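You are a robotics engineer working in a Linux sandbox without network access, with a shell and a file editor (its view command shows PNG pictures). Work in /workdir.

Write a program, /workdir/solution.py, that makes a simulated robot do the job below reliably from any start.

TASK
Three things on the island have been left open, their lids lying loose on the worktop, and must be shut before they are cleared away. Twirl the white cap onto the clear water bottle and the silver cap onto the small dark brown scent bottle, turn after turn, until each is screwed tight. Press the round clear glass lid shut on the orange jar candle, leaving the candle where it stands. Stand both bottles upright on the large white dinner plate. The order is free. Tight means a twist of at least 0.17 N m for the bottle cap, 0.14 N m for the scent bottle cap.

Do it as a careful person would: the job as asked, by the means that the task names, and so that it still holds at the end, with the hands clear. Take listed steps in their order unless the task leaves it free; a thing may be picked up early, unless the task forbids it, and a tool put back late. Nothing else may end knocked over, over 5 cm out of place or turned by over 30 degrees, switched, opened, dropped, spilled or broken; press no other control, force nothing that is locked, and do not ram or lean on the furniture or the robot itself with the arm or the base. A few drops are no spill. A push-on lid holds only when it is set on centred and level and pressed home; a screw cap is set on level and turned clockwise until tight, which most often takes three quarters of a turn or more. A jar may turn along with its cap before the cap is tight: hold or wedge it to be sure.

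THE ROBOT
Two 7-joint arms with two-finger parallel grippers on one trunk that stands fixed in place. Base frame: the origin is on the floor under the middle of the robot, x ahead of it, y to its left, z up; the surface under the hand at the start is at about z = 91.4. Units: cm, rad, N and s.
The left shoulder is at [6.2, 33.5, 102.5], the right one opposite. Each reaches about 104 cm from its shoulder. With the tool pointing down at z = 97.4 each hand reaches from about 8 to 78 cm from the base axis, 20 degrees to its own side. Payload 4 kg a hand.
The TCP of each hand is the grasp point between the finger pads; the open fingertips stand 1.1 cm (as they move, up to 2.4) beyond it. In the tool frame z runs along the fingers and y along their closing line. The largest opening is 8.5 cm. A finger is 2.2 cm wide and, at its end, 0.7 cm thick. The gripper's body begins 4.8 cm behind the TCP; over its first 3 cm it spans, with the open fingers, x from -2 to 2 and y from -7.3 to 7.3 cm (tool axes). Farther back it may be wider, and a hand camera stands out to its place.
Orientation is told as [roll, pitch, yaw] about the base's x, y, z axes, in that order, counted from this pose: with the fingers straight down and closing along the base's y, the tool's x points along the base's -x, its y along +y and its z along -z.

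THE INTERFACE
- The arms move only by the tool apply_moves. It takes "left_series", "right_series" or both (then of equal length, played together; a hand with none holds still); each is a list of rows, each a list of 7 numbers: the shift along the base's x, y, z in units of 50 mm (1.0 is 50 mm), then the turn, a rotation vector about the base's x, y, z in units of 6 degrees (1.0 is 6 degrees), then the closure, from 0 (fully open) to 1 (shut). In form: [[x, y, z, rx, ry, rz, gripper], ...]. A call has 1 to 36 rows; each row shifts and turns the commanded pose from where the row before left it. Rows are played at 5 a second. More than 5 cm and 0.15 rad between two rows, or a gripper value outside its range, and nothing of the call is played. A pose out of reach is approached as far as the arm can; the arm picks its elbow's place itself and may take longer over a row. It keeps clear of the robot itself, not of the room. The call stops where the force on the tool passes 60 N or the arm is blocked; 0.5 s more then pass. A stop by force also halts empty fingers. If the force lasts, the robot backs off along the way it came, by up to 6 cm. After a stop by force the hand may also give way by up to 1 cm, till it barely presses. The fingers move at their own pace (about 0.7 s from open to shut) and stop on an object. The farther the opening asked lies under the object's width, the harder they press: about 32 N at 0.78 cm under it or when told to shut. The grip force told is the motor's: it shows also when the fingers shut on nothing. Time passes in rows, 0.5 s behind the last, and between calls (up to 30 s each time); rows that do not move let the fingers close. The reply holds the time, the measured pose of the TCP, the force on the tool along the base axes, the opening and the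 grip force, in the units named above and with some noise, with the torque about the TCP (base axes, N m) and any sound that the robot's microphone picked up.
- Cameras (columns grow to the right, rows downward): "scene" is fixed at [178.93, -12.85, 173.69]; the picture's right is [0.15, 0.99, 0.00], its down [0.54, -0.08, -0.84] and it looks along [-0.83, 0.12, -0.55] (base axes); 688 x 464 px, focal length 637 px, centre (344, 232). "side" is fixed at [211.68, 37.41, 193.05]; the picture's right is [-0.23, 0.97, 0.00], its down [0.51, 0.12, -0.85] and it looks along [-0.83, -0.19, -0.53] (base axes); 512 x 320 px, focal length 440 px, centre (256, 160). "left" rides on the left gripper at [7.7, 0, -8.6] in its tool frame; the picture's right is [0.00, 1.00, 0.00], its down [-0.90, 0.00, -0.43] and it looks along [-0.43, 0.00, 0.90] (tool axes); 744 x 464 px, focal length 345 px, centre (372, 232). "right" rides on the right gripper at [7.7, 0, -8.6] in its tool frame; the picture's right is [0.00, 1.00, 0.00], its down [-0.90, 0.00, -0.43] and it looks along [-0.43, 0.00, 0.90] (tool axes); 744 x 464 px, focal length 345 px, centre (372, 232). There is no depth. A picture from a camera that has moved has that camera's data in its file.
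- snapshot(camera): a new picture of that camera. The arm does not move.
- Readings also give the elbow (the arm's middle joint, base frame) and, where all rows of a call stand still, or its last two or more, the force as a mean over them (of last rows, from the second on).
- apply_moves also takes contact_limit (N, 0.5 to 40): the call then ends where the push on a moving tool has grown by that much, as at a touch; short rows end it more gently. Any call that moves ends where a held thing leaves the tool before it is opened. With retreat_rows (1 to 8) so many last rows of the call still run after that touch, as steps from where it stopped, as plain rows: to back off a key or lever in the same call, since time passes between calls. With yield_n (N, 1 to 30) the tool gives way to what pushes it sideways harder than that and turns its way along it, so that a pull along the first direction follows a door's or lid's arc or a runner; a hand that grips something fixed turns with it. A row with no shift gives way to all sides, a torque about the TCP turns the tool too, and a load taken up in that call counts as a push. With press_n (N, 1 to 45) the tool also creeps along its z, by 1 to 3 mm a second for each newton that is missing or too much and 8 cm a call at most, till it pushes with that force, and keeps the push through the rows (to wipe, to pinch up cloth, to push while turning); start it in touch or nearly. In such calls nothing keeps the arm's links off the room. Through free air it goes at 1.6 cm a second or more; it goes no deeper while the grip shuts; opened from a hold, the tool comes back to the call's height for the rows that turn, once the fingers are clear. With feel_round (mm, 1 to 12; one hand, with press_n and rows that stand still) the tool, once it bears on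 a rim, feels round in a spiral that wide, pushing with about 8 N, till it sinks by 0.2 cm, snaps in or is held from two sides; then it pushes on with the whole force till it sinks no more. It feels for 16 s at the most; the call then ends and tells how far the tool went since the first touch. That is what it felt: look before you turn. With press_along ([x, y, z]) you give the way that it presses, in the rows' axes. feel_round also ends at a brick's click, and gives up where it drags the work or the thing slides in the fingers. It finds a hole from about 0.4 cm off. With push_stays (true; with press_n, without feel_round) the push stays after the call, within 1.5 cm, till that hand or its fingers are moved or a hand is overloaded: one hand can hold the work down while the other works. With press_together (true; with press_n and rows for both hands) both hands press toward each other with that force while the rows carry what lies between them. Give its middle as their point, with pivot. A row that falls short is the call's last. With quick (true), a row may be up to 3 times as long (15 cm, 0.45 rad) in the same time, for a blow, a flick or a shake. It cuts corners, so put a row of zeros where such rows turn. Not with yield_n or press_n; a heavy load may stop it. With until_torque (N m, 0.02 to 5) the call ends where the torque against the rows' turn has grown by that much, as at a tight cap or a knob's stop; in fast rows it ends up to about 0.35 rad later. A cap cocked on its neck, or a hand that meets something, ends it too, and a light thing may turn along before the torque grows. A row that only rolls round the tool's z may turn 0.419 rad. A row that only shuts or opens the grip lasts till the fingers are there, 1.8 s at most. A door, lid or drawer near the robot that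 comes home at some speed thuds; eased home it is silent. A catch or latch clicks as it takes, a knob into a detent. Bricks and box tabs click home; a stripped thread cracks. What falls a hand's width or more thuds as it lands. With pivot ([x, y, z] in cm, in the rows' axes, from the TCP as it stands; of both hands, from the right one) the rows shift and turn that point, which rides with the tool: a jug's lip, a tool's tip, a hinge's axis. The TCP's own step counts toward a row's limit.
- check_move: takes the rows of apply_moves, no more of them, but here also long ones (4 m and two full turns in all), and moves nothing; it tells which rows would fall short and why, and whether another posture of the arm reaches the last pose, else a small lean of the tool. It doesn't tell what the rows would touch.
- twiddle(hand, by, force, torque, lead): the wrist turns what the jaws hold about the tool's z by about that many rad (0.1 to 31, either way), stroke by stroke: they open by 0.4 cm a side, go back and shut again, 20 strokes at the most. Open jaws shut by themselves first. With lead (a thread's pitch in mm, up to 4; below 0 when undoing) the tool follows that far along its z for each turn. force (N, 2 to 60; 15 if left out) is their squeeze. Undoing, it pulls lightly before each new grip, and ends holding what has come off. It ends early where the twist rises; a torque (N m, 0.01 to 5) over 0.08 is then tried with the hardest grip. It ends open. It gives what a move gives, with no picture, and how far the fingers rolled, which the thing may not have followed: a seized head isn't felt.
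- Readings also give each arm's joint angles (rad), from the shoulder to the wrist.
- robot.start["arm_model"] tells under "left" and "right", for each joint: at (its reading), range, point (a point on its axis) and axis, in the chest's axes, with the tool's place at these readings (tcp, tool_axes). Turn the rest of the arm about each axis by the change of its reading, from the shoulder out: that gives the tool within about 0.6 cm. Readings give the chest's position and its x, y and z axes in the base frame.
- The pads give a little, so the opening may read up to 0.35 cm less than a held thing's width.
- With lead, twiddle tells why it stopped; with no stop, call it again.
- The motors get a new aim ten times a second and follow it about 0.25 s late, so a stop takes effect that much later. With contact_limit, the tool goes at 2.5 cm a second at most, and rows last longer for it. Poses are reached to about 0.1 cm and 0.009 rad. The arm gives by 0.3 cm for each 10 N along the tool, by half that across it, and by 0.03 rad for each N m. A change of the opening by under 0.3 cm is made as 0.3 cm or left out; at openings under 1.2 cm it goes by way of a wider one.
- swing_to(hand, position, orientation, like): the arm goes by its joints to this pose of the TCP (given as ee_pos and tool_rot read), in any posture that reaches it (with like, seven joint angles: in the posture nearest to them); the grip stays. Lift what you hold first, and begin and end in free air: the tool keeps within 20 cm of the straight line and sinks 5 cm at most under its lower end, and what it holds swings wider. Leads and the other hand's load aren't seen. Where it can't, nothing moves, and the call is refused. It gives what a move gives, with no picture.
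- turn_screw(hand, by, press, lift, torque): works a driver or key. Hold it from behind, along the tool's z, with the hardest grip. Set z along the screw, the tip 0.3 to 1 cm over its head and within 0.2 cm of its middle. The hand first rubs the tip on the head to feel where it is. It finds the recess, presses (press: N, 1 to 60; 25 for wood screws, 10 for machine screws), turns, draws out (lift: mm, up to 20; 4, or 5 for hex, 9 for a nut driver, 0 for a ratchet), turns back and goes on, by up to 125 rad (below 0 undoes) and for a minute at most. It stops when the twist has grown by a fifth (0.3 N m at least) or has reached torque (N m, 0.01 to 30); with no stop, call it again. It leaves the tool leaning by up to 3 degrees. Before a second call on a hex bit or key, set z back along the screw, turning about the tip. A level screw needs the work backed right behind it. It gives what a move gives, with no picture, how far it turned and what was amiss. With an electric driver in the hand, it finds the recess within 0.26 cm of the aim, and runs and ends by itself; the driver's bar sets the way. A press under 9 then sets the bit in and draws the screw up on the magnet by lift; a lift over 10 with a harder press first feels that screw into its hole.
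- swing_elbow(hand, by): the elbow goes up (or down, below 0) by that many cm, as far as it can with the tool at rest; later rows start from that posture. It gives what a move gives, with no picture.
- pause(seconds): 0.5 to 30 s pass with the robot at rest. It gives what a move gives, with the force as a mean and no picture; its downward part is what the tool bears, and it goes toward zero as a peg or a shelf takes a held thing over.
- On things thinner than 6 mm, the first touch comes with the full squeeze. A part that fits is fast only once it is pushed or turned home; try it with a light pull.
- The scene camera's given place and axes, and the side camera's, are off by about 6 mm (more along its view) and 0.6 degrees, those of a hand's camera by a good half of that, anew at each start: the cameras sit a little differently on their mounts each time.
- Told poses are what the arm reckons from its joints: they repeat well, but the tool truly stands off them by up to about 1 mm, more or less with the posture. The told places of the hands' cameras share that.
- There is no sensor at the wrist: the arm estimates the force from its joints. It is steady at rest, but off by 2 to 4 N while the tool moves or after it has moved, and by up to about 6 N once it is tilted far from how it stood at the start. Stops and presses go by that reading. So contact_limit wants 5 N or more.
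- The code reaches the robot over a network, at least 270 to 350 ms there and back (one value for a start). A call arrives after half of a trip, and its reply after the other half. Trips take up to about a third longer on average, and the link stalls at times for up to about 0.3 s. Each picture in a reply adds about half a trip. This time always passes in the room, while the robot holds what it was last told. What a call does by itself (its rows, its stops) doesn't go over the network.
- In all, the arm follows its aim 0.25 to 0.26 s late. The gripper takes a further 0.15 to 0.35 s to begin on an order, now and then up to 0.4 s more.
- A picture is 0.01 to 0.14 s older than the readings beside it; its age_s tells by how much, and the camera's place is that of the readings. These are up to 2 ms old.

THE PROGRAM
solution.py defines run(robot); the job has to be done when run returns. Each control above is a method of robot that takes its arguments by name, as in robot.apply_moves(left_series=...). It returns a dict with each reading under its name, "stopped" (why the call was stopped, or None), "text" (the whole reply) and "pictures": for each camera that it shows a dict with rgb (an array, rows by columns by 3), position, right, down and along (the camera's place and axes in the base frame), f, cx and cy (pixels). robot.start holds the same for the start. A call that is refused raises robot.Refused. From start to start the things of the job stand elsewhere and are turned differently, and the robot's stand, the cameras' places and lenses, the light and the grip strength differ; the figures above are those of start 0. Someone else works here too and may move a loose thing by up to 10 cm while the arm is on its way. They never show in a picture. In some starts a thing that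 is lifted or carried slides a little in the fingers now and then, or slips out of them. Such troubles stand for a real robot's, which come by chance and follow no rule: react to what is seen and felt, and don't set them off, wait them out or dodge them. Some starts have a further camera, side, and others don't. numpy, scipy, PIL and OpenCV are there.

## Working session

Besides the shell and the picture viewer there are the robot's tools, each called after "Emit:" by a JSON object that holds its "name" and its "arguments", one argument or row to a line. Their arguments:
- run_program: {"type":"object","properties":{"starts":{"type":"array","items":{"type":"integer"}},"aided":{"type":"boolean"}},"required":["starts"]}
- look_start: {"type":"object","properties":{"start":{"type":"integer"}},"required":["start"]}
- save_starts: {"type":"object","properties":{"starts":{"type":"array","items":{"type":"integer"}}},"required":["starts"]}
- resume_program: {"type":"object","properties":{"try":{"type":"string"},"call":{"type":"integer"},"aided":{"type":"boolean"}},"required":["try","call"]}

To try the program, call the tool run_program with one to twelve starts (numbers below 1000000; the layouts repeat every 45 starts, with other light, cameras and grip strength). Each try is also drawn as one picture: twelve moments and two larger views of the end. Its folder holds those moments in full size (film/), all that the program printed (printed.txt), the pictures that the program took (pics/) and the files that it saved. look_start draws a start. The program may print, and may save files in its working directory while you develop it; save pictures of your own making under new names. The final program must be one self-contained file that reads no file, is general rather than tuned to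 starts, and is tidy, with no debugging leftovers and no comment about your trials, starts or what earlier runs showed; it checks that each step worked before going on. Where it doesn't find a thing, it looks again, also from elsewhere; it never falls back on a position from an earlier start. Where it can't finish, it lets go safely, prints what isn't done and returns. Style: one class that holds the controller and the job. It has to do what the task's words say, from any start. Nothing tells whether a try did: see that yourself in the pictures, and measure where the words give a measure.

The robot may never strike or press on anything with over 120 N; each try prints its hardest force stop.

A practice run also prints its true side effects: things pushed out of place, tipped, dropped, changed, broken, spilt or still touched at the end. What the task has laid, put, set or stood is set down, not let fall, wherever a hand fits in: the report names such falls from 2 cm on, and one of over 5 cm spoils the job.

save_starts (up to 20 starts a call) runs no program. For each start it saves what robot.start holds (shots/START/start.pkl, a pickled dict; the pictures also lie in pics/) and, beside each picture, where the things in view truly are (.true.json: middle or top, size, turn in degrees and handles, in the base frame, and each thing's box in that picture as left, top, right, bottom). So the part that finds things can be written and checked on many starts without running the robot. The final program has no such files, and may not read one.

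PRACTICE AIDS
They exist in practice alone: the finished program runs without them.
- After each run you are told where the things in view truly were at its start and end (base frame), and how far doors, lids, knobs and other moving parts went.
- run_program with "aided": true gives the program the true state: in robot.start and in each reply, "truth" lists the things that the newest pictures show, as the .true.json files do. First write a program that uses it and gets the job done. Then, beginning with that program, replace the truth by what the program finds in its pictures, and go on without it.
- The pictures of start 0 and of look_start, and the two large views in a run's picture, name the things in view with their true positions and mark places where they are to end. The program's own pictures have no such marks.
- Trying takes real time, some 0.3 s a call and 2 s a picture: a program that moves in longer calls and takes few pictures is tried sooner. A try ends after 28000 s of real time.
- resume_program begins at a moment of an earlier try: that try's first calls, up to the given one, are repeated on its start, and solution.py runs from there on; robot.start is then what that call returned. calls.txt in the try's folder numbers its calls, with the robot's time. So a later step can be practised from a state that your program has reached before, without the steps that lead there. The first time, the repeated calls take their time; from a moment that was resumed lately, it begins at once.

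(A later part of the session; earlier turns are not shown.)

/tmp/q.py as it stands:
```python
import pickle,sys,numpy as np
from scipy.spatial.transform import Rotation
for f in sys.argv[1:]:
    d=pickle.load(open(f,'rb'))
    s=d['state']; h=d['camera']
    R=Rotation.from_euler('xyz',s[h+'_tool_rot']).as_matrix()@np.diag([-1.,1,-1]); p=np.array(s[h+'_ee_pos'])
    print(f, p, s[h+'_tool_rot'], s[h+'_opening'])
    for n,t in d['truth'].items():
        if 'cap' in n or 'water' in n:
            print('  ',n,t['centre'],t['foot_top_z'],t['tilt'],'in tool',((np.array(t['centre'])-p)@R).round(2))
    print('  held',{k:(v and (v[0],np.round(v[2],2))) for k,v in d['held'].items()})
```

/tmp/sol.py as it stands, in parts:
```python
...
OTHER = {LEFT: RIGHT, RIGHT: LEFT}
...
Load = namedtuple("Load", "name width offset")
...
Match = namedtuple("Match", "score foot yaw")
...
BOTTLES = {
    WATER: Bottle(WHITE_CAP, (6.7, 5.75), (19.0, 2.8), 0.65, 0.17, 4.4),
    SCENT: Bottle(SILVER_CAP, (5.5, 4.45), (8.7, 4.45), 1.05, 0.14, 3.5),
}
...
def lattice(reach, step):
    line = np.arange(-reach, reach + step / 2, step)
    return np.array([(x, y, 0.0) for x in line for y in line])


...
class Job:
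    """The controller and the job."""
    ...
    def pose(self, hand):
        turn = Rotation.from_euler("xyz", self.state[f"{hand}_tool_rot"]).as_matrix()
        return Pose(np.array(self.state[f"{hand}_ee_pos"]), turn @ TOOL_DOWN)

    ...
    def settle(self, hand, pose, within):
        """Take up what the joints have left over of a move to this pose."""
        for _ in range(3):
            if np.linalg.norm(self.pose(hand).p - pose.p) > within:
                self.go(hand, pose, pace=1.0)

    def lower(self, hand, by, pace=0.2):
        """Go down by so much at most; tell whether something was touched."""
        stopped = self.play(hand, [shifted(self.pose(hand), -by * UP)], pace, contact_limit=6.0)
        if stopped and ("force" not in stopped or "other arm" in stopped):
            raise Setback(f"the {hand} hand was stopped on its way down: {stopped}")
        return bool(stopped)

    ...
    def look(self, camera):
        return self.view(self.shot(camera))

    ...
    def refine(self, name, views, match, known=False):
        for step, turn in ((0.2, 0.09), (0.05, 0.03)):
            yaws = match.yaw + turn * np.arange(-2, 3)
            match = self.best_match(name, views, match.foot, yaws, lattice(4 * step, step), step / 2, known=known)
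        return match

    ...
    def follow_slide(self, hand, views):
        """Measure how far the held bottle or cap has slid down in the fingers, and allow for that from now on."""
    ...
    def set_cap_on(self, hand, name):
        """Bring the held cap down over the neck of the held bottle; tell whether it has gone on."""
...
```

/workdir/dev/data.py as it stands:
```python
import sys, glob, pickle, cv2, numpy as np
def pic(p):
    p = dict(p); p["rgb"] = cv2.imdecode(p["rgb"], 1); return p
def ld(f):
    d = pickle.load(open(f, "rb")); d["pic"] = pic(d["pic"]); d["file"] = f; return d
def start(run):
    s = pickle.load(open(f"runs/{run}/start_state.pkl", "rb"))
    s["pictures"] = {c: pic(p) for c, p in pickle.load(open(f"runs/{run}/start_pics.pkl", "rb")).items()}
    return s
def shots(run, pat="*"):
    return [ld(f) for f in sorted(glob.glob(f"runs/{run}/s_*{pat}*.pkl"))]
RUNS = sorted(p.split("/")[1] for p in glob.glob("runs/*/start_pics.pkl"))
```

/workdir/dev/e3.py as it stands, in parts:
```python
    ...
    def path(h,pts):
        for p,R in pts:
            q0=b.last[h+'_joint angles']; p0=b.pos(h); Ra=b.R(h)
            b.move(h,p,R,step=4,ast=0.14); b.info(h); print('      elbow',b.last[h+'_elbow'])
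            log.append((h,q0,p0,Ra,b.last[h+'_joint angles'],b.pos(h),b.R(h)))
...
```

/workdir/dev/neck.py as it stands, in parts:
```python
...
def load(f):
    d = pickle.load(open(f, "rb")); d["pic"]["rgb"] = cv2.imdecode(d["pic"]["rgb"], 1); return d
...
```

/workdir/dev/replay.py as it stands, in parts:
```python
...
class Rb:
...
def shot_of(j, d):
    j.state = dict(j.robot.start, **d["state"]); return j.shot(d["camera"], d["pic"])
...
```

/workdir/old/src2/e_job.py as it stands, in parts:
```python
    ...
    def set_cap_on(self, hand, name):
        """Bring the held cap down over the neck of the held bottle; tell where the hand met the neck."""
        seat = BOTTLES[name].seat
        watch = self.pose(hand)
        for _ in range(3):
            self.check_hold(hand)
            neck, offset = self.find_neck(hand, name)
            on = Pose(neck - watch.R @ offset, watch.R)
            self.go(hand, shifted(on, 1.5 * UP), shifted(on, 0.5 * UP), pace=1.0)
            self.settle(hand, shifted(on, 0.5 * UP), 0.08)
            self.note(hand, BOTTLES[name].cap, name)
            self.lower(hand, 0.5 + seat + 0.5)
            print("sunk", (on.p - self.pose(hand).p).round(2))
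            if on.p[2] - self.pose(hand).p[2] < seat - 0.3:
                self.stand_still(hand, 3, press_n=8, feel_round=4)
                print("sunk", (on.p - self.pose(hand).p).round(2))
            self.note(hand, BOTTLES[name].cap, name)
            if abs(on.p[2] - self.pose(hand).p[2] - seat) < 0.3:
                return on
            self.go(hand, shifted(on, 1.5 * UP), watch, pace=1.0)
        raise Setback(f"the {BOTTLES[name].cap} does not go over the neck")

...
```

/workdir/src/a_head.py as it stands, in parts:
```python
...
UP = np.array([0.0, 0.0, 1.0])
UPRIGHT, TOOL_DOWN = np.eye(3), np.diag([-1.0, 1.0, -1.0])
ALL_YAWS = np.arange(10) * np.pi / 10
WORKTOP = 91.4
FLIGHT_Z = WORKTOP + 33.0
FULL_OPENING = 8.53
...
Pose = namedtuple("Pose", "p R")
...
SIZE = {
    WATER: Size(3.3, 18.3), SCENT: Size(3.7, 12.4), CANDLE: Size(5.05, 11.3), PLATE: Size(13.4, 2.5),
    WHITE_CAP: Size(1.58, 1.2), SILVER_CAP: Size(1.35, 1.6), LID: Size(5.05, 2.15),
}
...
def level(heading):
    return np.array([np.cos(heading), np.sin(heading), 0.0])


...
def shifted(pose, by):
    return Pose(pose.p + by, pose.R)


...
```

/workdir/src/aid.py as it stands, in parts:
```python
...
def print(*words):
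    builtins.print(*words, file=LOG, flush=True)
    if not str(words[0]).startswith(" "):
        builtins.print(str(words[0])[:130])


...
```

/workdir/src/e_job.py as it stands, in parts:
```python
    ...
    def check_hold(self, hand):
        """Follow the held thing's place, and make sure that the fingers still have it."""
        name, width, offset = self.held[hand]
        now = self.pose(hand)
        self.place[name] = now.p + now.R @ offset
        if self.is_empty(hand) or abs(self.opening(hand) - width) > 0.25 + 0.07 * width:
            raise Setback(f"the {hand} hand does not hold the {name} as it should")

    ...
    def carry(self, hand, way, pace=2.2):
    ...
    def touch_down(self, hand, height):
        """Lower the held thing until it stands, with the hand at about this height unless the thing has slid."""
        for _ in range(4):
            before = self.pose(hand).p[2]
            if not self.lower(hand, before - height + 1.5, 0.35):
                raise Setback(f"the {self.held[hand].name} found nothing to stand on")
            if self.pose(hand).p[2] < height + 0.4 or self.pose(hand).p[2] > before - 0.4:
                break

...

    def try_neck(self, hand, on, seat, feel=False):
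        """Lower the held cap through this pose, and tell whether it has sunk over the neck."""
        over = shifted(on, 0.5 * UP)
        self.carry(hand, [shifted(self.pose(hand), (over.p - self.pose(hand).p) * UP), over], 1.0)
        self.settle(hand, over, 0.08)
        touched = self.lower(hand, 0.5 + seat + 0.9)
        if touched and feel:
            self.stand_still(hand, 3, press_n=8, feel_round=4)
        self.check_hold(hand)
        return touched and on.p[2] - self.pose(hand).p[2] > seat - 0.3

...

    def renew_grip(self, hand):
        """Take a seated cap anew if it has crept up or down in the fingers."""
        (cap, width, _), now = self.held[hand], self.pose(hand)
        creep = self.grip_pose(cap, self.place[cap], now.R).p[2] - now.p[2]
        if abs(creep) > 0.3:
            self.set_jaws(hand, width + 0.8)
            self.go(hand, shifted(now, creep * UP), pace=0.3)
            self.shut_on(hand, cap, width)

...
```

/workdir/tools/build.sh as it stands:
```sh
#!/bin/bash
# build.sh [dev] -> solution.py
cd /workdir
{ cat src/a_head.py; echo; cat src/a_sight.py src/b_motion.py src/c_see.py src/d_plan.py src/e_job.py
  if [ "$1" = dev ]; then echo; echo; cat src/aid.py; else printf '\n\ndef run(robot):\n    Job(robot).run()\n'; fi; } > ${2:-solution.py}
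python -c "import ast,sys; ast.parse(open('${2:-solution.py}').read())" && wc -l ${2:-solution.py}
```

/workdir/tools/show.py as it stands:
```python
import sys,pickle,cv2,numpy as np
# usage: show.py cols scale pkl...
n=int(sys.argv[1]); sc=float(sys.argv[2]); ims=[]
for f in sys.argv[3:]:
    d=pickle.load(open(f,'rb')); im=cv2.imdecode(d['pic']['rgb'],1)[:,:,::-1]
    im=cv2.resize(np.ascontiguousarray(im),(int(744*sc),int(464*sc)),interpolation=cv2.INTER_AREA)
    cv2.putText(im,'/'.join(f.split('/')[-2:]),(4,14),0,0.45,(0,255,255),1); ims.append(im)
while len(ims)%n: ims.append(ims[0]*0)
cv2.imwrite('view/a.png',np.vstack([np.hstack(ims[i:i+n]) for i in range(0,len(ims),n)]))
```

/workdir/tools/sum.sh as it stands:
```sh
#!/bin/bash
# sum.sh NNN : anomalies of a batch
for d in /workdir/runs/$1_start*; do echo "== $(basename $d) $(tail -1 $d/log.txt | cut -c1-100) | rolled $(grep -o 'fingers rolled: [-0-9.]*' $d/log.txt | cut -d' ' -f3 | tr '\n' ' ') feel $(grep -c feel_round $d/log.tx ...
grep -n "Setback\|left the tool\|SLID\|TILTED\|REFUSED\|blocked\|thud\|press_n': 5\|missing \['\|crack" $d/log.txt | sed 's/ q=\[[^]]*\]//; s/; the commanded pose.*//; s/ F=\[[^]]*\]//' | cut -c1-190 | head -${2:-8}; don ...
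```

```bash
cd /workdir; tools/sum.sh 024; for d in runs/024_*; do echo -n "$(basename $d): "; awk '/try_neck\/lower/{n++} /cap_bottle\/twirl/{printf "%d ", n; n=0}' $d/log.txt; echo; done; cat /tmp/mock0.txt | cut -c1-150 | tail -50
```

```text
== 024_start77 The job is done. | rolled 4.363 4.712  feel 1 surveys 2
== 024_start78 The job is done. | rolled 4.381 4.363  feel 0 surveys 2
== 024_start79 The job is done. | rolled 4.381 4.608  feel 0 surveys 2
== 024_start80 The job is done. | rolled 4.643 4.52  feel 0 surveys 2
== 024_start81 The job is done. | rolled 4.643 4.538  feel 1 surveys 2
== 024_start82 The job is done. | rolled 4.363 4.712  feel 0 surveys 2
== 024_start83 The job is done. | rolled 4.381 4.346  feel 0 surveys 4
132:   SLID scent bottle 3.95
133:   SLID scent bottle 3.95
135:Setback: the scent bottle has slid too far down in the fingers.
185:  #197 t=508 set_lid_on/carry r  p=[68.5, -10.54, 102.18] w=0.00 gf=24 stopped in row 8 (right hand): the held thing left the tool
186:Setback: the right hand did not arrive: stopped in row 8 (right hand): the held thing left the tool
== 024_start84 The job is done. | rolled 4.538 4.608  feel 0 surveys 2
== 024_start85 The job is done. | rolled 4.363 4.712  feel 0 surveys 2
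== 024_start86 The job is done. | rolled 4.643 4.346  feel 3 surveys 2
== 024_start87 The job is done. | rolled 4.381 4.643  feel 1 surveys 2
79:   SLID scent bottle 2.54
80:   SLID scent bottle 2.54
== 024_start88 The job is done. | rolled 4.468 4.625  feel 0 surveys 2
024_start77: 4 8 
024_start78: 1 1 
024_start79: 1 1 
024_start80: 1 6 
024_start81: 12 5 
024_start82: 1 5 
024_start83: 6 1 
024_start84: 1 3 
024_start85: 1 1 
024_start86: 27 1 
024_start87: 8 1 
024_start88: 3 1 
0 5.2s sw13 l:wa(12,w6) dip119 >(50,-10)h2 l:wa(0,w6) c >(99,23)h11 r:sc(-29,w7) >(50,14)h7 r:sc(19,w7) c r:sc(19,w7) >(49,14)h2 l:sc(-35,w4) >(91,24)
1 1.4s sw12 l:wa(0,w6) dip118 c >(71,15)h7 l:sc(69,w4,top) >(29,3)h2 r:sc(69,w4) c >(63,18)h11 lid
2 2.5s sw10 l:wa(-12,w6) dip119 c >(78,1)h7 l:sc(-56,w4,top) >(48,20)h2 r:sc(22,w7) c >(72,6)h7 lid
3 8.3s sw10 l:wa(0,w6) dip117 >(44,-14)h2 l:wa(0,w6) c >(75,27)h7 r:sc(-20,w4) >(56,6)h2 r:sc(-0,w4) c >(67,28)h7 lid dip114
4 0.8s sw10 l:wa(-72,w6) dip118 c >(83,11)h7 r:sc(19,w4) c >(75,13)h7 lid
5 1.0s sw11 l:wa(24,w6) c >(72,31)h10 l:sc(80,w4,top) >(40,6)h2 r:sc(38,w7) c >(64,31)h7 lid
6 3.1s sw10 l:wa(0,w6) dip117 c >(101,22)h7 r:sc(9,w4) >(55,7)h2 r:sc(-0,w4) c l:sc(67,w4) >(93,23)h7 lid dip114
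7 4.2s sw9 l:wa(-12,w6) c >(76,20)h7 l:sc(73,w4,top) >(50,24)h2 r:sc(27,w7) c >(68,22)h7 lid
8 8.9s sw10 l:sc(-16,w4,top) >(39,-13)h2 r:sc(59,w4) c l:sc(-35,w4) >(88,23)h17 l:wa(0,w6) >(55,-30)h2 l:wa(0,w6) c >(80,24)h11 lid
9 7.2s sw11 r:wa(0,w3,top) >(37,-11)h7 l:wa(-24,w6) c >(86,24)h17 r:sc(8,w4,top) >(49,1)h2 r:sc(35,w4) c >(78,25)h7 lid dip118
10 3.6s sw14 l:wa(24,w6) >(47,-12)h2 l:wa(0,w6) c >(100,18)h7 l:sc(7,w4,top) >(43,20)h2 r:sc(16,w7) c l:sc(-0,w4,top) >(43,20)h2 l:sc(-55,w7) >(92,20)
11 4.4s sw9 l:sc(-28,w7) >(54,-4)h2 l:sc(-76,w4) c >(91,1)h7 r:wa(0,w3,top) >(45,-3)h2 l:wa(-24,w6) c >(83,4)h7 lid
12 2.9s sw10 l:wa(0,w6) dip119 >(38,6)h17 l:wa(-48,w6) c >(73,30)h7 r:sc(75,w7) c >(65,30)h7 lid
13 3.5s sw12 l:wa(60,w6) dip118 >(55,-20)h2 l:wa(12,w6) dip113 c >(104,11)h11 r:sc(-26,w4,top) >(51,-8)h2 l:sc(-19,w7) c >(96,13)h7 lid
14 0.8s sw11 l:wa(24,w6) c >(89,7)h7 r:sc(-70,w4,top) >(44,-2)h2 r:sc(55,w7) c >(81,10)h7 lid
15 21.4s sw7 l:wa(0,w6) dip117 c >(81,21)h7 l:sc(-4,w7) >(55,-4)h2 l:sc(-78,w4) c >(73,23)h7 lid
16 0.9s sw9 l:wa(-36,w6) c >(60,25)h7 l:sc(-58,w7) c >(52,27)h7 lid
17 1.8s sw11 l:wa(-60,w6) c >(79,20)h7 r:sc(79,w4,top) >(34,-4)h2 r:sc(55,w7) c >(71,22)h7 lid
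18 0.6s sw10 l:wa(0,w6) dip117 c >(89,21)h11 r:sc(13,w4) c >(82,22)h7 lid
19 3.2s sw13 l:wa(0,w6) dip117 >(45,-2)h2 l:wa(-36,w6) c >(102,21)h7 l:sc(-4,w4) >(45,-10)h2 r:sc(67,w4) c l:sc(-35,w4) >(94,22)h7 lid
20 2.7s sw11 l:wa(0,w3,top) >(41,0)h2 l:wa(-36,w6) c >(87,26)h7 l:sc(-80,w4,top) >(53,0)h2 r:sc(20,w7) c >(79,27)h7 lid
21 9.9s sw13 l:wa(0,w6) dip117 >(50,-9)h2 l:wa(0,w6) c >(97,24)h7 r:sc(16,w7) >(54,3)h2 r:sc(-14,w7) c l:sc(-35,w4) >(89,25)h7 lid
22 2.3s sw10 l:wa(-72,w6) c >(70,17)h7 r:sc(62,w4) >(46,2)h7 r:sc(35,w4) dip106 c >(62,17)h7 lid
23 1.8s sw9 l:wa(0,w6) dip117 c >(96,15)h7 l:sc(52,w4) >(48,2)h2 r:sc(-21,w7) c >(89,13)h7 lid
24 5.1s sw13 l:wa(-72,w6) c >(95,21)h17 l:sc(-23,w4) >(58,11)h2 r:sc(-8,w7) c l:sc(-35,w4) >(87,22)h7 lid
25 3.0s sw10 l:wa(-48,w6) c >(73,8)h7 r:sc(84,w4,top) >(45,2)h2 l:sc(-64,w4) c >(65,11)h7 lid
26 5.5s sw11 l:wa(-36,w6) c >(95,12)h10 r:sc(41,w4) >(59,9)h2 r:sc(55,w7) c >(87,14)h7 lid
27 17.3s sw10 l:wa(0,w6) dip117 >(54,-18)h2 l:wa(0,w6) c >(79,15)h7 r:sc(-49,w4) >(50,-2)h2 r:sc(35,w4) c >(71,17)h7 lid
28 0.8s sw11 r:wa(0,w3,top) >(54,-18)h2 l:wa(-48,w6) c >(85,12)h7 r:sc(63,w7) c >(77,14)h7 lid
29 4.1s sw11 l:wa(-12,w6) dip119 >(51,-9)h2 l:wa(0,w6) c >(94,19)h7 l:sc(54,w4,top) >(59,19)h2 r:sc(30,w7) c r:sc(30,w7) >(59,19)h3 l:sc(-35,w4) >(86,
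30 3.3s sw14 l:wa(-24,w6) c >(96,18)h7 r:sc(53,w4) >(59,15)h2 r:sc(35,w4) dip110 c r:sc(35,w4) >(59,15)h2 l:sc(61,w4) >(88,20)h7 lid
31 1.3s sw10 l:wa(0,w6) dip119 >(38,-23)h2 l:wa(0,w6) c >(76,27)h11 r:sc(34,w7) c >(68,28)h7 lid
32 1.5s sw14 r:wa(0,w3,top) >(41,-18)h2 l:wa(0,w6) c >(103,15)h7 r:sc(73,w4) c l:sc(-28,w4) >(96,17)h7 lid
33 2.8s sw8 l:wa(0,w6) dip117 c >(76,13)h7 l:sc(-38,w4) >(40,-20)h2 l:sc(-0,w4) c >(68,15)h7 lid
34 1.5s sw11 l:wa(-36,w6) c >(53,31)h7 l:sc(-36,w4) >(34,-8)h2 r:sc(48,w4) c >(46,31)h7 lid
35 1.0s sw12 l:wa(0,w6) dip117 c >(96,19)h7 r:sc(34,w7) c l:sc(-51,w7) >(88,21)h7 lid
36 0.6s sw10 l:wa(-24,w6) c >(93,16)h10 r:sc(35,w4) c >(85,18)h7 lid
37 1.7s sw12 l:wa(0,w6) dip117 c >(98,11)h11 r:sc(-47,w4) >(56,10)h2 r:sc(-0,w4) c l:sc(65,w4) >(91,13)h7 lid
38 1.7s sw13 l:wa(24,w6) >(46,-19)h2 l:wa(0,w6) c >(95,30)h7 r:sc(100,w4,top) >(41,6)h2 r:sc(55,w7) c l:sc(-39,w7) >(87,31)h7 lid
39 2.4s sw12 r:wa(0,w3,top) >(48,-21)h2 l:wa(-36,w6) c >(63,28)h7 l:sc(-79,w4,top) >(37,-6)h2 r:sc(52,w4) c >(56,29)h7 lid
40 3.9s sw14 l:wa(36,w6) >(55,-18)h2 l:wa(12,w6) c >(70,21)h7 r:sc(32,w4) >(55,-6)h2 l:sc(-55,w7) c >(62,23)h7 lid
41 2.1s sw11 l:wa(-48,w6) c >(75,19)h7 r:sc(-62,w4,top) >(30,-3)h2 r:sc(55,w7) c >(67,21)h7 lid
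42 2.0s sw10 l:wa(-24,w6) c >(75,33)h7 r:sc(6,w4) >(37,20)h2 r:sc(35,w4) c >(67,31)h7 lid
43 3.2s sw10 l:wa(0,w6) dip117 >(46,-12)h2 l:wa(0,w6) c >(77,7)h7 l:sc(-13,w4,top) >(54,20)h2 r:sc(27,w7) c >(70,11)h7 lid dip119
44 2.3s sw10 l:wa(0,w3,top) >(42,-4)h2 l:wa(-36,w6) c >(86,24)h7 r:sc(43,w4) c >(78,25)h7 lid
```

```bash
cd /workdir; grep "mounts\|slide\|saw.*bottle\|try_neck/lower\|feel\|twirl" runs/024_start86/log.txt | sed 's/ q=\[[^]]*\]//; s/{.contact_limit.: 6.0}//' | cut -c1-200 | head -60;  python /tmp/q.py runs/024_start86/s_*right_set_cap_on.pkl | grep -v "silver\|held"; python tools/show.py 2 1 $(ls runs/024_start86/s_*right_set_cap_on.pkl | head -4)
```

```text
   mounts {'left': [0.08, 0.17, 0.01, 0.62, -0.15, 0.14], 'right': [0.16, 0.06, 0.09, 0.1, 0.09, 0.06]}
   saw water bottle [36.1, -25.2, 91.4] s=0.80 err=[0.05, 0.3, 0.0]
   slide white cap 0.04 err [-0.05, 0.01, 0.01]
   saw water bottle [36.4, -25.6, 91.4] s=0.70 err=[0.44, -0.01, -0.0]
  #35 t=105 try_neck/lower r  p=[36.45, -25.6, 112.35] w=3.13 gf=22 F=[0.3, -0.6, 0.6] stopped in row 6 (right hand): touch (7s)
  #40 t=112 try_neck/lower r  p=[36.62, -25.53, 112.36] w=3.13 gf=22 F=[-0.2, 0.1, -0.2] stopped in row 5 (right hand): touch (7s)
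  #42 t=115 try_neck/lower r  p=[36.24, -25.61, 112.36] w=3.13 gf=21 F=[-1.1, 0.0, 0.3] stopped in row 5 (right hand): touch (6s)
  #46 t=120 try_neck/lower r  p=[36.59, -25.4, 112.35] w=3.13 gf=22 F=[-1.1, -0.2, 0.1] stopped in row 6 (right hand): touch (6s)
  #51 t=127 try_neck/lower r  p=[36.33, -25.7, 112.32] w=3.13 gf=22 F=[-0.3, -0.5, 0.5] stopped in row 6 (right hand): touch (6s)
  #53 t=130 try_neck/lower r  p=[36.33, -25.4, 112.33] w=3.13 gf=22 F=[-0.4, -1.1, -0.4] stopped in row 6 (right hand): touch (6s)
  #56 t=135 try_neck/lower r  p=[36.46, -25.74, 112.35] w=3.13 gf=22 F=[1.1, 0.6, 0.0] stopped in row 6 (right hand): touch (6s)
  #61 t=142 try_neck/lower r  p=[36.54, -25.58, 112.33] w=3.13 gf=22 F=[-0.2, -0.1, 0.7] stopped in row 6 (right hand): touch (6s)
  #62 t=159 set_cap_on/try_neck r {'press_n': 8, 'feel_round': 4} p=[36.44, -25.56, 112.32] w=3.13 gf=22 F=[0.9, -1.6, 6.7] the right tool went since the first touch: [-0.07, 0.04, -0.03] (63s)
   slide white cap 0.00 err [0.01, -0.04, -0.02]
   saw water bottle [36.5, -25.6, 91.4] s=0.74 err=[0.49, 0.03, 0.01]
  #69 t=170 try_neck/lower r  p=[36.48, -25.56, 112.32] w=3.13 gf=22 F=[0.2, -1.0, 0.2] stopped in row 6 (right hand): touch (7s)
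  #71 t=173 try_neck/lower r  p=[36.75, -25.54, 112.3] w=3.13 gf=22 F=[0.7, -2.2, -0.1] stopped in row 6 (right hand): touch (6s)
  #74 t=178 try_neck/lower r  p=[36.37, -25.51, 112.32] w=3.13 gf=22 F=[-0.6, -1.4, 0.4] stopped in row 6 (right hand): touch (5s)
  #76 t=181 try_neck/lower r  p=[36.62, -25.3, 112.31] w=3.13 gf=21 F=[0.3, -1.4, 0.4] stopped in row 6 (right hand): touch (6s)
  #80 t=187 try_neck/lower r  p=[36.38, -25.71, 112.31] w=3.13 gf=22 F=[-0.7, -0.2, -0.2] stopped in row 6 (right hand): touch (5s)
  #85 t=193 try_neck/lower r  p=[36.43, -25.39, 112.29] w=3.13 gf=22 F=[0.0, -0.9, 1.4] stopped in row 6 (right hand): touch (6s)
  #87 t=197 try_neck/lower r  p=[36.61, -25.77, 112.32] w=3.13 gf=22 F=[-0.1, -0.4, 1.1] stopped in row 6 (right hand): touch (6s)
  #89 t=200 try_neck/lower r  p=[36.52, -25.48, 112.33] w=3.13 gf=22 F=[-0.8, 0.1, 1.4] stopped in row 6 (right hand): touch (8s)
  #90 t=217 set_cap_on/try_neck r {'press_n': 8, 'feel_round': 4} p=[36.61, -25.56, 112.3] w=3.13 gf=22 F=[0.6, 0.5, 7.3] the right tool went since the first touch: [0.06, -0.02, -0.01] (69s)
   slide white cap 0.08 err [-0.01, 0.09, -0.03]
   saw water bottle [36.4, -25.7, 91.4] s=0.70 err=[0.44, -0.06, 0.03]
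  #97 t=228 try_neck/lower r  p=[36.5, -25.62, 112.35] w=3.13 gf=22 F=[-0.8, -0.6, 0.3] stopped in row 7 (right hand): touch (6s)
  #100 t=232 try_neck/lower r  p=[36.77, -25.61, 112.33] w=3.13 gf=22 F=[0.9, -0.5, -0.2] stopped in row 6 (right hand): touch (6s)
  #103 t=237 try_neck/lower r  p=[36.24, -25.64, 112.3] w=3.13 gf=22 F=[0.0, -0.8, 0.8] stopped in row 6 (right hand): touch (7s)
  #105 t=240 try_neck/lower r  p=[36.6, -25.45, 112.32] w=3.13 gf=22 F=[0.4, 1.0, 0.5] stopped in row 6 (right hand): touch (7s)
  #107 t=244 try_neck/lower r  p=[36.34, -25.81, 112.38] w=3.13 gf=22 F=[0.5, -0.4, -0.5] stopped in row 6 (right hand): touch (6s)
  #109 t=247 try_neck/lower r  p=[36.39, -25.5, 112.32] w=3.13 gf=22 F=[1.3, 0.4, 0.4] stopped in row 6 (right hand): touch (8s)
  #112 t=252 try_neck/lower r  p=[36.67, -25.85, 112.34] w=3.13 gf=22 F=[1.1, -0.7, 1.1] stopped in row 7 (right hand): touch (7s)
  #115 t=256 try_neck/lower r  p=[36.45, -25.62, 112.31] w=3.13 gf=22 F=[1.2, -1.1, 0.2] stopped in row 6 (right hand): touch (7s)
  #116 t=274 set_cap_on/try_neck r {'press_n': 8, 'feel_round': 4} p=[36.5, -25.64, 112.27] w=3.13 gf=22 F=[0.4, 0.1, 7.1] the right tool went since the first touch: [0.02, -0.09, -0.01] (63s)
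   slide white cap -0.08 err [0.06, -0.03, 0.08]
   saw water bottle [36.5, -25.7, 91.4] s=0.73 err=[0.48, -0.06, 0.03]
  #123 t=284 try_neck/lower r  p=[36.58, -25.5, 112.32] w=3.13 gf=23 F=[-0.2, -1.9, -0.8] stopped in row 7 (right hand): touch (6s)
  #128 t=291 try_neck/lower r  p=[36.77, -25.56, 112.33] w=3.13 gf=22 F=[-0.1, -0.2, 1.6] stopped in row 6 (right hand): touch (9s)
  #130 t=295 try_neck/lower r  p=[36.2, -25.65, 111.7] w=3.13 gf=22 F=[-0.4, -1.0, 0.0] stopped in row 9 (right hand): touch (8s)
  #131 t=325 cap_bottle/twirl r {'by': 12.0, 'torque': 0.32, 'lead': 3.0} p=[36.17, -25.58, 111.4] w=4.67 gf=0 F=[0.2, -1.2, -1.6] fingers rolled: 4.643; strokes: 4; stopped: the twist at the wrist ro
   slide water bottle 0.20 err [-0.1, 0.18, -0.15]
   slide water bottle 0.10 err [-0.15, 0.03, -0.27]
   saw water bottle [74.4, 18.8, 92.0] s=0.80 err=[-0.43, 0.09, 0.0]
   saw scent bottle [29.8, -3.3, 91.4] s=1.00 err=[0.15, 0.05, 0.0] yaw err -0
   slide scent bottle 0.20 err [0.13, 0.07, -0.21]
   saw scent bottle [29.6, -3.5, 91.3] s=0.96 err=[0.12, -0.07, -0.06] yaw err 0
   saw scent bottle [29.7, -3.4, 91.3] s=0.92 err=[0.17, 0.03, -0.06] yaw err 0
   slide silver cap -0.08 err [-0.04, 0.03, 0.12]
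   saw scent bottle [29.5, -3.3, 91.3] s=1.13 err=[-0.08, -0.03, -0.06] yaw err 0
  #185 t=440 try_neck/lower l  p=[29.53, -3.27, 105.48] w=2.67 gf=21 F=[1.0, -1.0, 1.4] stopped in row 11 (left hand): touch (10s)
  #186 t=469 cap_bottle/twirl l {'by': 12.0, 'torque': 0.29000000000000004, 'lead': 3.0} p=[29.52, -3.25, 105.16] w=4.12 gf=0 F=[1.7, 0.4, -0.9] fingers rolled: 4.346; strokes: 4; stopped: the twist a
   slide scent bottle -0.20 err [0.01, 0.01, 0.18]
   slide scent bottle 0.10 err [-0.08, -0.08, -0.06]
   saw scent bottle [67.1, 21.2, 92.0] s=1.08 err=[0.18, -0.05, 0.0] yaw err 1
   mounts {'left': [0.08, 0.17, 0.01, 0.62, -0.15, 0.14], 'right': [0.16, 0.06, 0.09, 0.1, 0.09, 0.06], 'scene': [0.09, 0.53, -0.01, 0.5, 0.37, 0.33]}
runs/024_start86/s_029_right_set_cap_on.pkl [ 33.16 -25.99 115.39] [0.0, 0.0, -2.894] 3.13
   water bottle [36.0, -25.6, 100.6] [91.4, 109.7] 0 in tool [ 2.85  0.32 14.79]
   white cap [33.2, -26.0, 113.4] [112.7, 114.0] 0 in tool [0.04 0.02 1.99]
runs/024_start86/s_066_right_set_cap_on.pkl [ 33.13 -25.94 115.26] [0.0, -0.003, -2.889] 3.13
   water bottle [36.0, -25.6, 100.6] [91.4, 109.7] 0 in tool [ 2.91  0.39 14.65]
   white cap [33.1, -25.9, 113.3] [112.6, 113.9] 2 in tool [-0.01 -0.05  1.96]
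runs/024_start86/s_094_right_set_cap_on.pkl [ 33.21 -25.92 115.33] [-0.004, -0.003, -2.895] 3.13
   water bottle [36.0, -25.6, 100.6] [91.4, 109.8] 1 in tool [ 2.83  0.43 14.72]
   white cap [33.2, -26.0, 113.3] [112.6, 114.0] 2 in tool [-0.02  0.08  2.03]
runs/024_start86/s_120_right_set_cap_on.pkl [ 33.17 -25.92 115.26] [0.002, -0.002, -2.895] 3.13
   water bottle [36.0, -25.6, 100.6] [91.4, 109.8] 1 in tool [ 2.85  0.35 14.66]
   white cap [33.1, -25.9, 113.2] [112.5, 113.9] 3 in tool [-0.06 -0.04  2.06]
```

View /workdir/view/a.png

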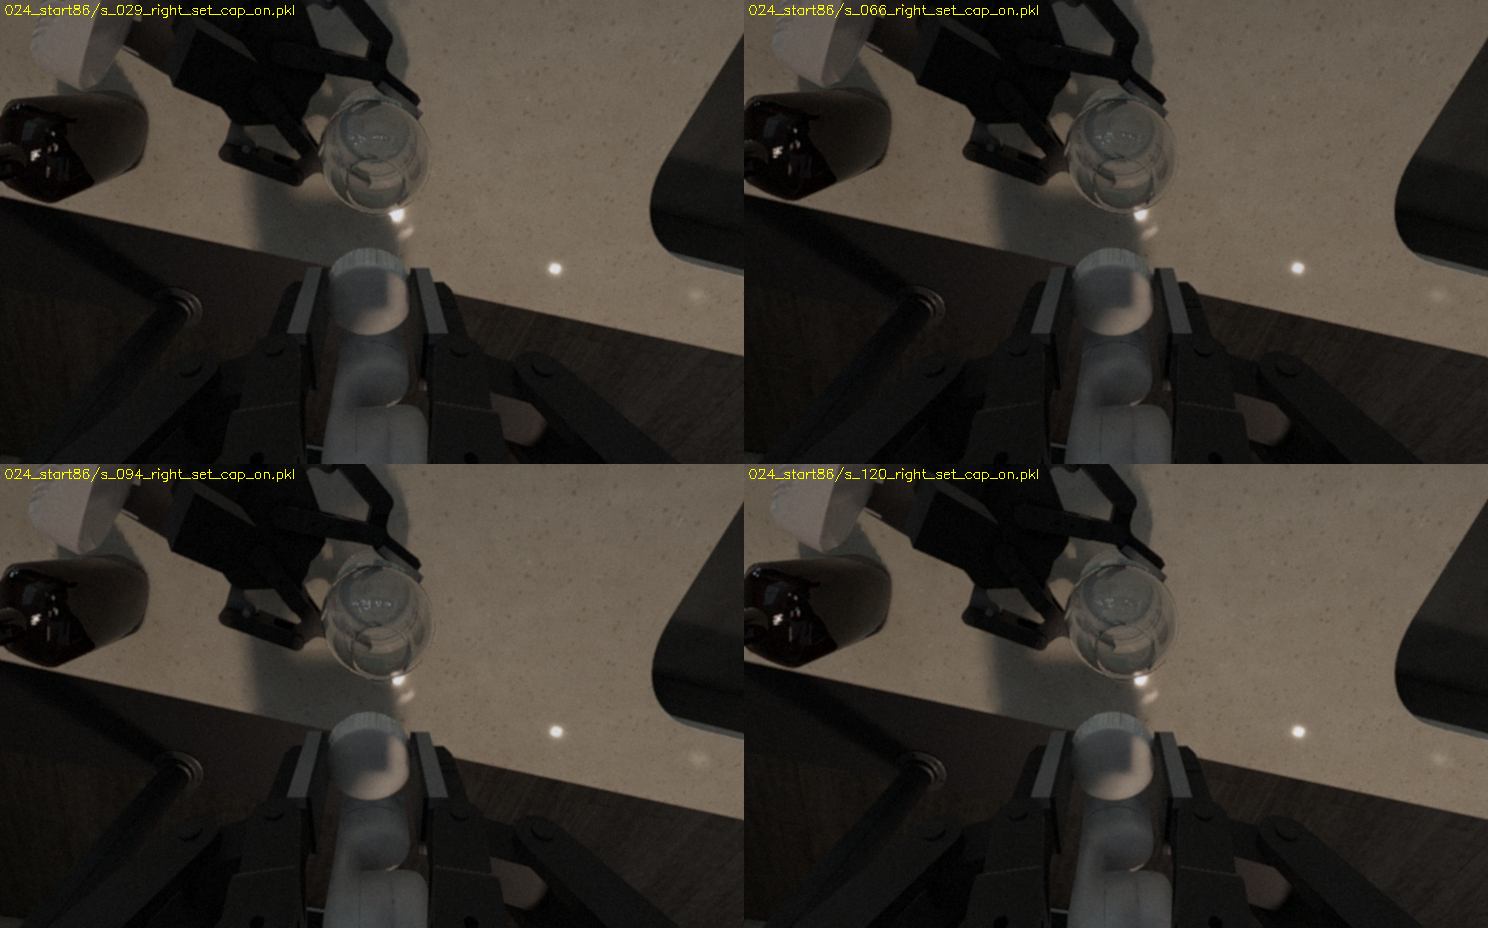

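```bash
cd /workdir; cat > dev/neck2.py <<'E'
import sys, glob; sys.path.insert(0, "dev"); sys.path.insert(0, "/tmp")
from replay import *
out = []
for f in sorted(glob.glob("runs/0*/s_*set_cap_on.pkl")):
    if int(f[5:8]) < 16: continue
    d = ld(f); run = f.split("/")[1]
    try: first = pickle.load(open(f"runs/{run}/start_state.pkl", "rb"))
    except OSError: continue
    j = Job(Rb(first)); j.mount, j.place, j.yaw, j.shut = d["mount"], d["place"], d["yaw"], d["shut"]
    hand = d["camera"]; j.held = {h: l and Load(*l) for h, l in d["held"].items()}
    name, cap = j.held[OTHER[hand]].name, j.held[hand].name
    if name not in d["truth"] or cap not in d["truth"]: continue
    view = j.view(shot_of(j, d)); now = j.pose(hand)
    tb, tc = d["truth"][name], d["truth"][cap]
    if tb["tilt"] > 0: continue
    true = (np.array(tb["centre"]) - tc["centre"]) * [1, 1, 0]
    capfoot = now.p + now.R @ j.held[hand].offset
    h = j.pose(OTHER[hand]); prior = j.place[name] = h.p + h.R @ j.held[OTHER[hand]].offset
    body = j.refine(name, [view], Match(0, prior, j.yaw)).foot
    kn = j.refine(name, [view], Match(0, prior, j.yaw), known=True).foot
    e = lambda v: ((v * [1, 1, 0] - true) @ now.R)[:2]
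    r = [e(x - capfoot) for x in (body, prior, kn, (body + prior) / 2, (2 * body + prior) / 3)]
    out.append((name, r, f))
for n in BOTTLES:
    a = np.array([r for m, r, f in out if m == n]); print(n, len(a)); print("mean", a.mean(0).round(2).tolist()); print("std", a.std(0).round(2).tolist())
    L = np.linalg.norm(a, axis=2); print("pct", np.percentile(L, [50, 75, 90, 100], axis=0).round(2).T.tolist())
E
OMP_NUM_THREADS=1 python dev/neck2.py 2>&1 | tail -110
```

```text
water bottle 45
mean [[-0.01, 0.05], [-0.05, -0.2], [-0.03, 0.02], [-0.03, -0.08], [-0.02, -0.04]]
std [[0.15, 0.11], [0.17, 0.17], [0.1, 0.12], [0.13, 0.11], [0.13, 0.11]]
pct [[0.16, 0.21, 0.25, 0.49], [0.24, 0.41, 0.5, 0.67], [0.15, 0.19, 0.22, 0.28], [0.15, 0.21, 0.29, 0.38], [0.14, 0.19, 0.22, 0.39]]
scent bottle 47
mean [[-0.01, -0.01], [0.07, 0.02], [0.01, 0.0], [0.03, 0.0], [0.02, -0.0]]
std [[0.14, 0.14], [0.15, 0.12], [0.14, 0.14], [0.12, 0.09], [0.12, 0.1]]
pct [[0.19, 0.25, 0.27, 0.41], [0.16, 0.26, 0.33, 0.39], [0.18, 0.23, 0.28, 0.38], [0.13, 0.19, 0.23, 0.36], [0.14, 0.2, 0.21, 0.37]]
```

```bash
cd /workdir; python - <<'E'
p='src/e_job.py'; s=open(p).read()
old=s[s.index("    def try_neck("):s.index("    def renew_grip(")]
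new='''    def try_neck(self, hand, on, seat):
        """Lower the held cap gently through this pose, and tell whether it has sunk over the neck."""
        now, over = self.pose(hand), shifted(on, 0.5 * UP)
        self.carry(hand, [shifted(now, (over.p - now.p) * UP), over], 1.0)
        self.settle(hand, over, 0.1)
        touched = self.lower(hand, 0.5 + seat + 0.9)
        self.check_hold(hand)
        return touched and on.p[2] - self.pose(hand).p[2] > seat - 0.3

    def set_cap_on(self, hand, name):
        """Seat the held cap on the held bottle, trying ever farther round where the neck seems to be."""
        cap, seat = BOTTLES[name].cap, BOTTLES[name].seat
        now, view = self.pose(hand), self.look(hand)
        self.check_hold(OTHER[hand])
        self.follow_slide(hand, [view])
        seen = self.refine(name, [view], Match(0.0, self.place[name], self.yaw), known=True).foot
        neck = np.array([*(2 * seen + self.place[name])[:2] / 3, WORKTOP + SIZE[name].height])
        on = Pose(neck - now.R @ self.held[hand].offset, now.R)
        self.carry(hand, [shifted(on, 1.5 * UP)], 1.0)
        spiral = (0.115 * np.sqrt(count) * level(GOLDEN_ANGLE * count) for count in range(28))
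        if not any(self.try_neck(hand, shifted(on, aside), seat) for aside in spiral):
            return False
        self.place[cap][2] = neck[2] - seat
        self.renew_grip(hand)
        return True

'''
s=s.replace(old,new).replace('''        for _ in range(4):
            if self.set_cap_on''','''        for _ in range(3):
            if self.set_cap_on''')
open(p,'w').write(s)
p='src/a_head.py'; s=open(p).read()
s=s.replace("ALL_YAWS = np.arange(10) * np.pi / 10\n","ALL_YAWS = np.arange(10) * np.pi / 10\nGOLDEN_ANGLE = 2.4\n")
open(p,'w').write(s)
E
python - <<'E'
import numpy as np
# expected number of probes for a given miss, with noise
rng=np.random.default_rng(0)
for a,off in ((0.115,0),(0.115,1.0),(0.12,1.5),(0.13,1.0),(0.1,2.0)):
    k=np.arange(28); r=a*np.sqrt(k+off*(k>0)); P=np.c_[r*np.cos(2.4*k),r*np.sin(2.4*k)]
    e=rng.normal(0,0.13,(20000,1,2)); hit=np.linalg.norm(P+rng.normal(0,0.04,(20000,28,2))-e,axis=2)<0.135
    n=np.where(hit.any(1),hit.argmax(1)+1,99); print(a,off,(n==99).mean(),n[n<99].mean(),np.percentile(n,[90,99]))
E
```

```text
0.115 0 0.05875 3.23394422310757 [ 9. 99.]
0.115 1.0 0.10665 3.0022947333072145 [99. 99.]
0.12 1.5 0.16795 2.795865633074935 [99. 99.]
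0.13 1.0 0.18815 2.6288723286321365 [99. 99.]
0.1 2.0 0.07705 3.2143669754591255 [11. 99.]
```

```bash
python - <<'E'
import numpy as np
rng=np.random.default_rng(0)
def ev(name,P):
    e=rng.normal(0,0.125,(20000,1,2)); hit=np.linalg.norm(P+rng.normal(0,0.04,(20000,len(P),2))-e,axis=2)<0.135
    n=np.where(hit.any(1),hit.argmax(1)+1,99); print(name,len(P),(n==99).mean(),n[n<99].mean().round(2),np.percentile(n,[90,99]))
for a,N in ((0.1,30),(0.09,36),(0.08,40)):
    k=np.arange(N); r=a*np.sqrt(k); ev(a,np.c_[r*np.cos(2.4*k),r*np.sin(2.4*k)])
for s,R in ((0.15,0.48),(0.17,0.5),(0.2,0.6)):
    l=np.arange(-4,5)*s; P=np.array([(x,y) for x in l for y in l]); d=np.hypot(*P.T); P=P[np.argsort(d,kind='stable')][:(d<R).sum()]; ev(("sq",s),P)
for rings in (((0.18,6),(0.35,11),(0.52,15)),((0.17,5),(0.33,10),(0.5,15)),((0.16,5),(0.32,10),(0.48,15))):
    P=np.array([(0,0)]+[(r*np.cos(a),r*np.sin(a)) for r,n in rings for a in np.arange(n)*2*np.pi/n]); ev(rings,P)
E
```

```text
0.1 30 0.0177 3.35 [ 8. 99.]
0.09 36 0.00625 3.57 [ 8. 21.]
0.08 40 0.00195 3.7 [ 9. 20.]
('sq', 0.15) 37 0.0039 3.58 [ 8. 20.]
('sq', 0.17) 25 0.01555 3.31 [ 8. 99.]
('sq', 0.2) 25 0.05725 3.11 [ 9. 99.]
((0.18, 6), (0.35, 11), (0.52, 15)) 33 0.0166 3.48 [ 7. 99.]
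((0.17, 5), (0.33, 10), (0.5, 15)) 31 0.02265 3.4 [ 8. 99.]
((0.16, 5), (0.32, 10), (0.48, 15)) 31 0.01565 3.51 [ 9. 99.]
```

```bash
cd /workdir; python - <<'E'
p='src/e_job.py'; s=open(p).read()
s=s.replace('''        spiral = (0.115 * np.sqrt(count) * level(GOLDEN_ANGLE * count) for count in range(28))
        if not any(self.try_neck(hand, shifted(on, aside), seat) for aside in spiral):
''','''        misses = sorted(lattice(0.45, 0.15), key=np.linalg.norm)
        if not any(self.try_neck(hand, shifted(on, miss), seat) for miss in misses):
''')
open(p,'w').write(s)
p='src/a_head.py'; s=open(p).read()
s=s.replace("GOLDEN_ANGLE = 2.4\n","")
open(p,'w').write(s)
E
tools/build.sh dev; sed -n 120,140p runs/024_start83/log.txt | sed 's/ q=\[[^]]*\]//' | cut -c1-200;  sed -n 178,192p runs/024_start83/log.txt | sed 's/ q=\[[^]]*\]//' | cut -c1-240
```

```text
1454 solution.py
  #129 t=337 let_go/set_jaws r  p=[41.27, 5.36, 96.87] w=8.52 gf=0 F=[-3.4, -0.6, -3.6]  (3s)
  #130 t=340 cap_bottle/let_go r  p=[43.24, -2.39, 98.3] w=8.52 gf=0 F=[-4.2, -0.6, -3.3]  (3s)
  #131 t=342 cap_bottle/rise r  p=[43.22, -2.34, 124.37] w=8.52 gf=0 F=[-3.5, -2.3, -2.4]  (4s)
  #132 t=355 fly/swing r  p=[29.16, -60.54, 128.28] w=8.52 gf=0 F=[1.9, 1.7, -1.7]  (18s)
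  #133 t=366 fly/swing l  p=[39.34, 13.28, 124.42] w=4.13 gf=0 F=[0.4, -0.1, -0.5]  (16s)
  #134 t=368 take/set_jaws l  p=[39.34, 13.27, 124.42] w=8.47 gf=0 F=[0.3, -0.2, -0.5]  (2s)
  #137 t=371 move/take l  p=[39.25, 13.2, 98.19] w=8.47 gf=0 F=[0.4, -0.9, 0.5]  (4s)
   saw scent bottle [41.3, 5.4, 91.3] s=1.20 err=[0.08, -0.18, -0.13] yaw err 2
  #139 t=374 move/take l  p=[41.37, 5.45, 96.89] w=8.47 gf=0 F=[-0.8, 0.5, 0.5]  (3s)
  #140 t=375 take/settle l  p=[41.2, 5.42, 96.8] w=8.47 gf=0 F=[-0.5, 0.2, 1.2]  (1s)
  #141 t=376 shut_on/set_jaws l  p=[41.22, 5.44, 96.81] w=7.15 gf=29 F=[-0.2, 0.3, 1.5]  (3s)
  #142 t=382 deliver/carry l  p=[74.24, 23.49, 103.49] w=7.13 gf=29 F=[-0.6, -0.7, -1.6]  (17s)
   SLID scent bottle 3.95
   SLID scent bottle 3.95
   slide scent bottle 4.10 err [0.22, -0.04, -0.15]
Setback: the scent bottle has slid too far down in the fingers.
  #145 t=386 clear_hands/put_down l  p=[70.95, 21.07, 103.67] w=7.13 gf=29 F=[0.6, 1.0, -3.0]  (7s)
  #146 t=388 touch_down/lower l {'contact_limit': 6.0} p=[70.96, 21.0, 100.91] w=7.13 gf=29 F=[-0.2, 0.4, 0.1] stopped in row 11 (left hand): touch (9s)
  #147 t=390 let_go/set_jaws l  p=[70.96, 21.0, 100.92] w=8.47 gf=0 F=[-0.5, 0.3, 0.4]  (6s)
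  #148 t=392 put_down/let_go l  p=[63.07, 22.45, 102.4] w=8.47 gf=0 F=[-1.2, -0.7, 0.1]  (9s)
  #149 t=395 clear_hands/rise l  p=[63.17, 22.47, 124.2] w=8.47 gf=0 F=[-1.7, 0.4, 0.7]  (11s)
  #190 t=494 set_lid_on/scoop_lid r  p=[72.74, -21.48, 95.1] w=3.17 gf=0 F=[-1.7, 1.8, -5.1]  (2s)
  #191 t=495 scoop_lid/settle r  p=[72.6, -21.31, 94.74] w=3.17 gf=0 F=[-1.5, 2.8, -4.6]  (1s)
  #192 t=496 scoop_lid/settle r  p=[72.63, -21.54, 94.78] w=3.17 gf=0 F=[-0.3, 2.5, -4.2]  (2s)
  #193 t=497 scoop_lid/settle r  p=[72.71, -21.33, 94.84] w=3.17 gf=0 F=[-0.9, 2.0, -5.1]  (2s)
  #194 t=501 set_lid_on/scoop_lid r  p=[75.73, -20.85, 95.82] w=3.19 gf=0 F=[0.1, 2.7, -7.1]  (7s)
  #195 t=503 scoop_lid/set_jaws r  p=[75.73, -20.85, 95.81] w=1.03 gf=28 F=[0.3, 2.7, -6.8]  (3s)
  #196 t=506 set_lid_on/carry r  p=[75.03, -20.88, 99.71] w=1.03 gf=29 F=[0.3, 3.2, -10.0]  (7s)
  #197 t=508 set_lid_on/carry r  p=[68.5, -10.54, 102.18] w=0.00 gf=24 F=[1.1, 2.2, -8.4] stopped in row 8 (right hand): the held thing left the tool; the commanded pose is now the measured one (4s)
Setback: the right hand did not arrive: stopped in row 8 (right hand): the held thing left the tool; the commanded pose is now the measured one.
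  #198 t=509 _run_code/clear_hands r  p=[65.51, -11.17, 102.15] w=0.00 gf=23 F=[0.8, 3.8, -7.9]  (2s)
  #199 t=512 clear_hands/rise r  p=[65.65, -11.19, 124.38] w=0.00 gf=23 F=[-1.2, 3.5, -8.0]  (5s)
  #200 t=522 fly/swing r  p=[29.18, -60.59, 128.4] w=0.00 gf=24 F=[1.5, 1.5, -2.2]  (17s)
  #201 t=526 fly/swing l  p=[41.99, 17.93, 134.03] w=8.52 gf=0 F=[0.4, 1.3, 1.0]  (7s)
  #203 t=528 survey/fly l  p=[68.02, 12.04, 131.01] w=8.52 gf=0 F=[0.6, -0.2, 1.9]  (3s)
  #205 t=533 fly/swing l  p=[29.07, 60.6, 128.44] w=8.52 gf=0 F=[0.0, -0.2, 0.9]  (8s)
```

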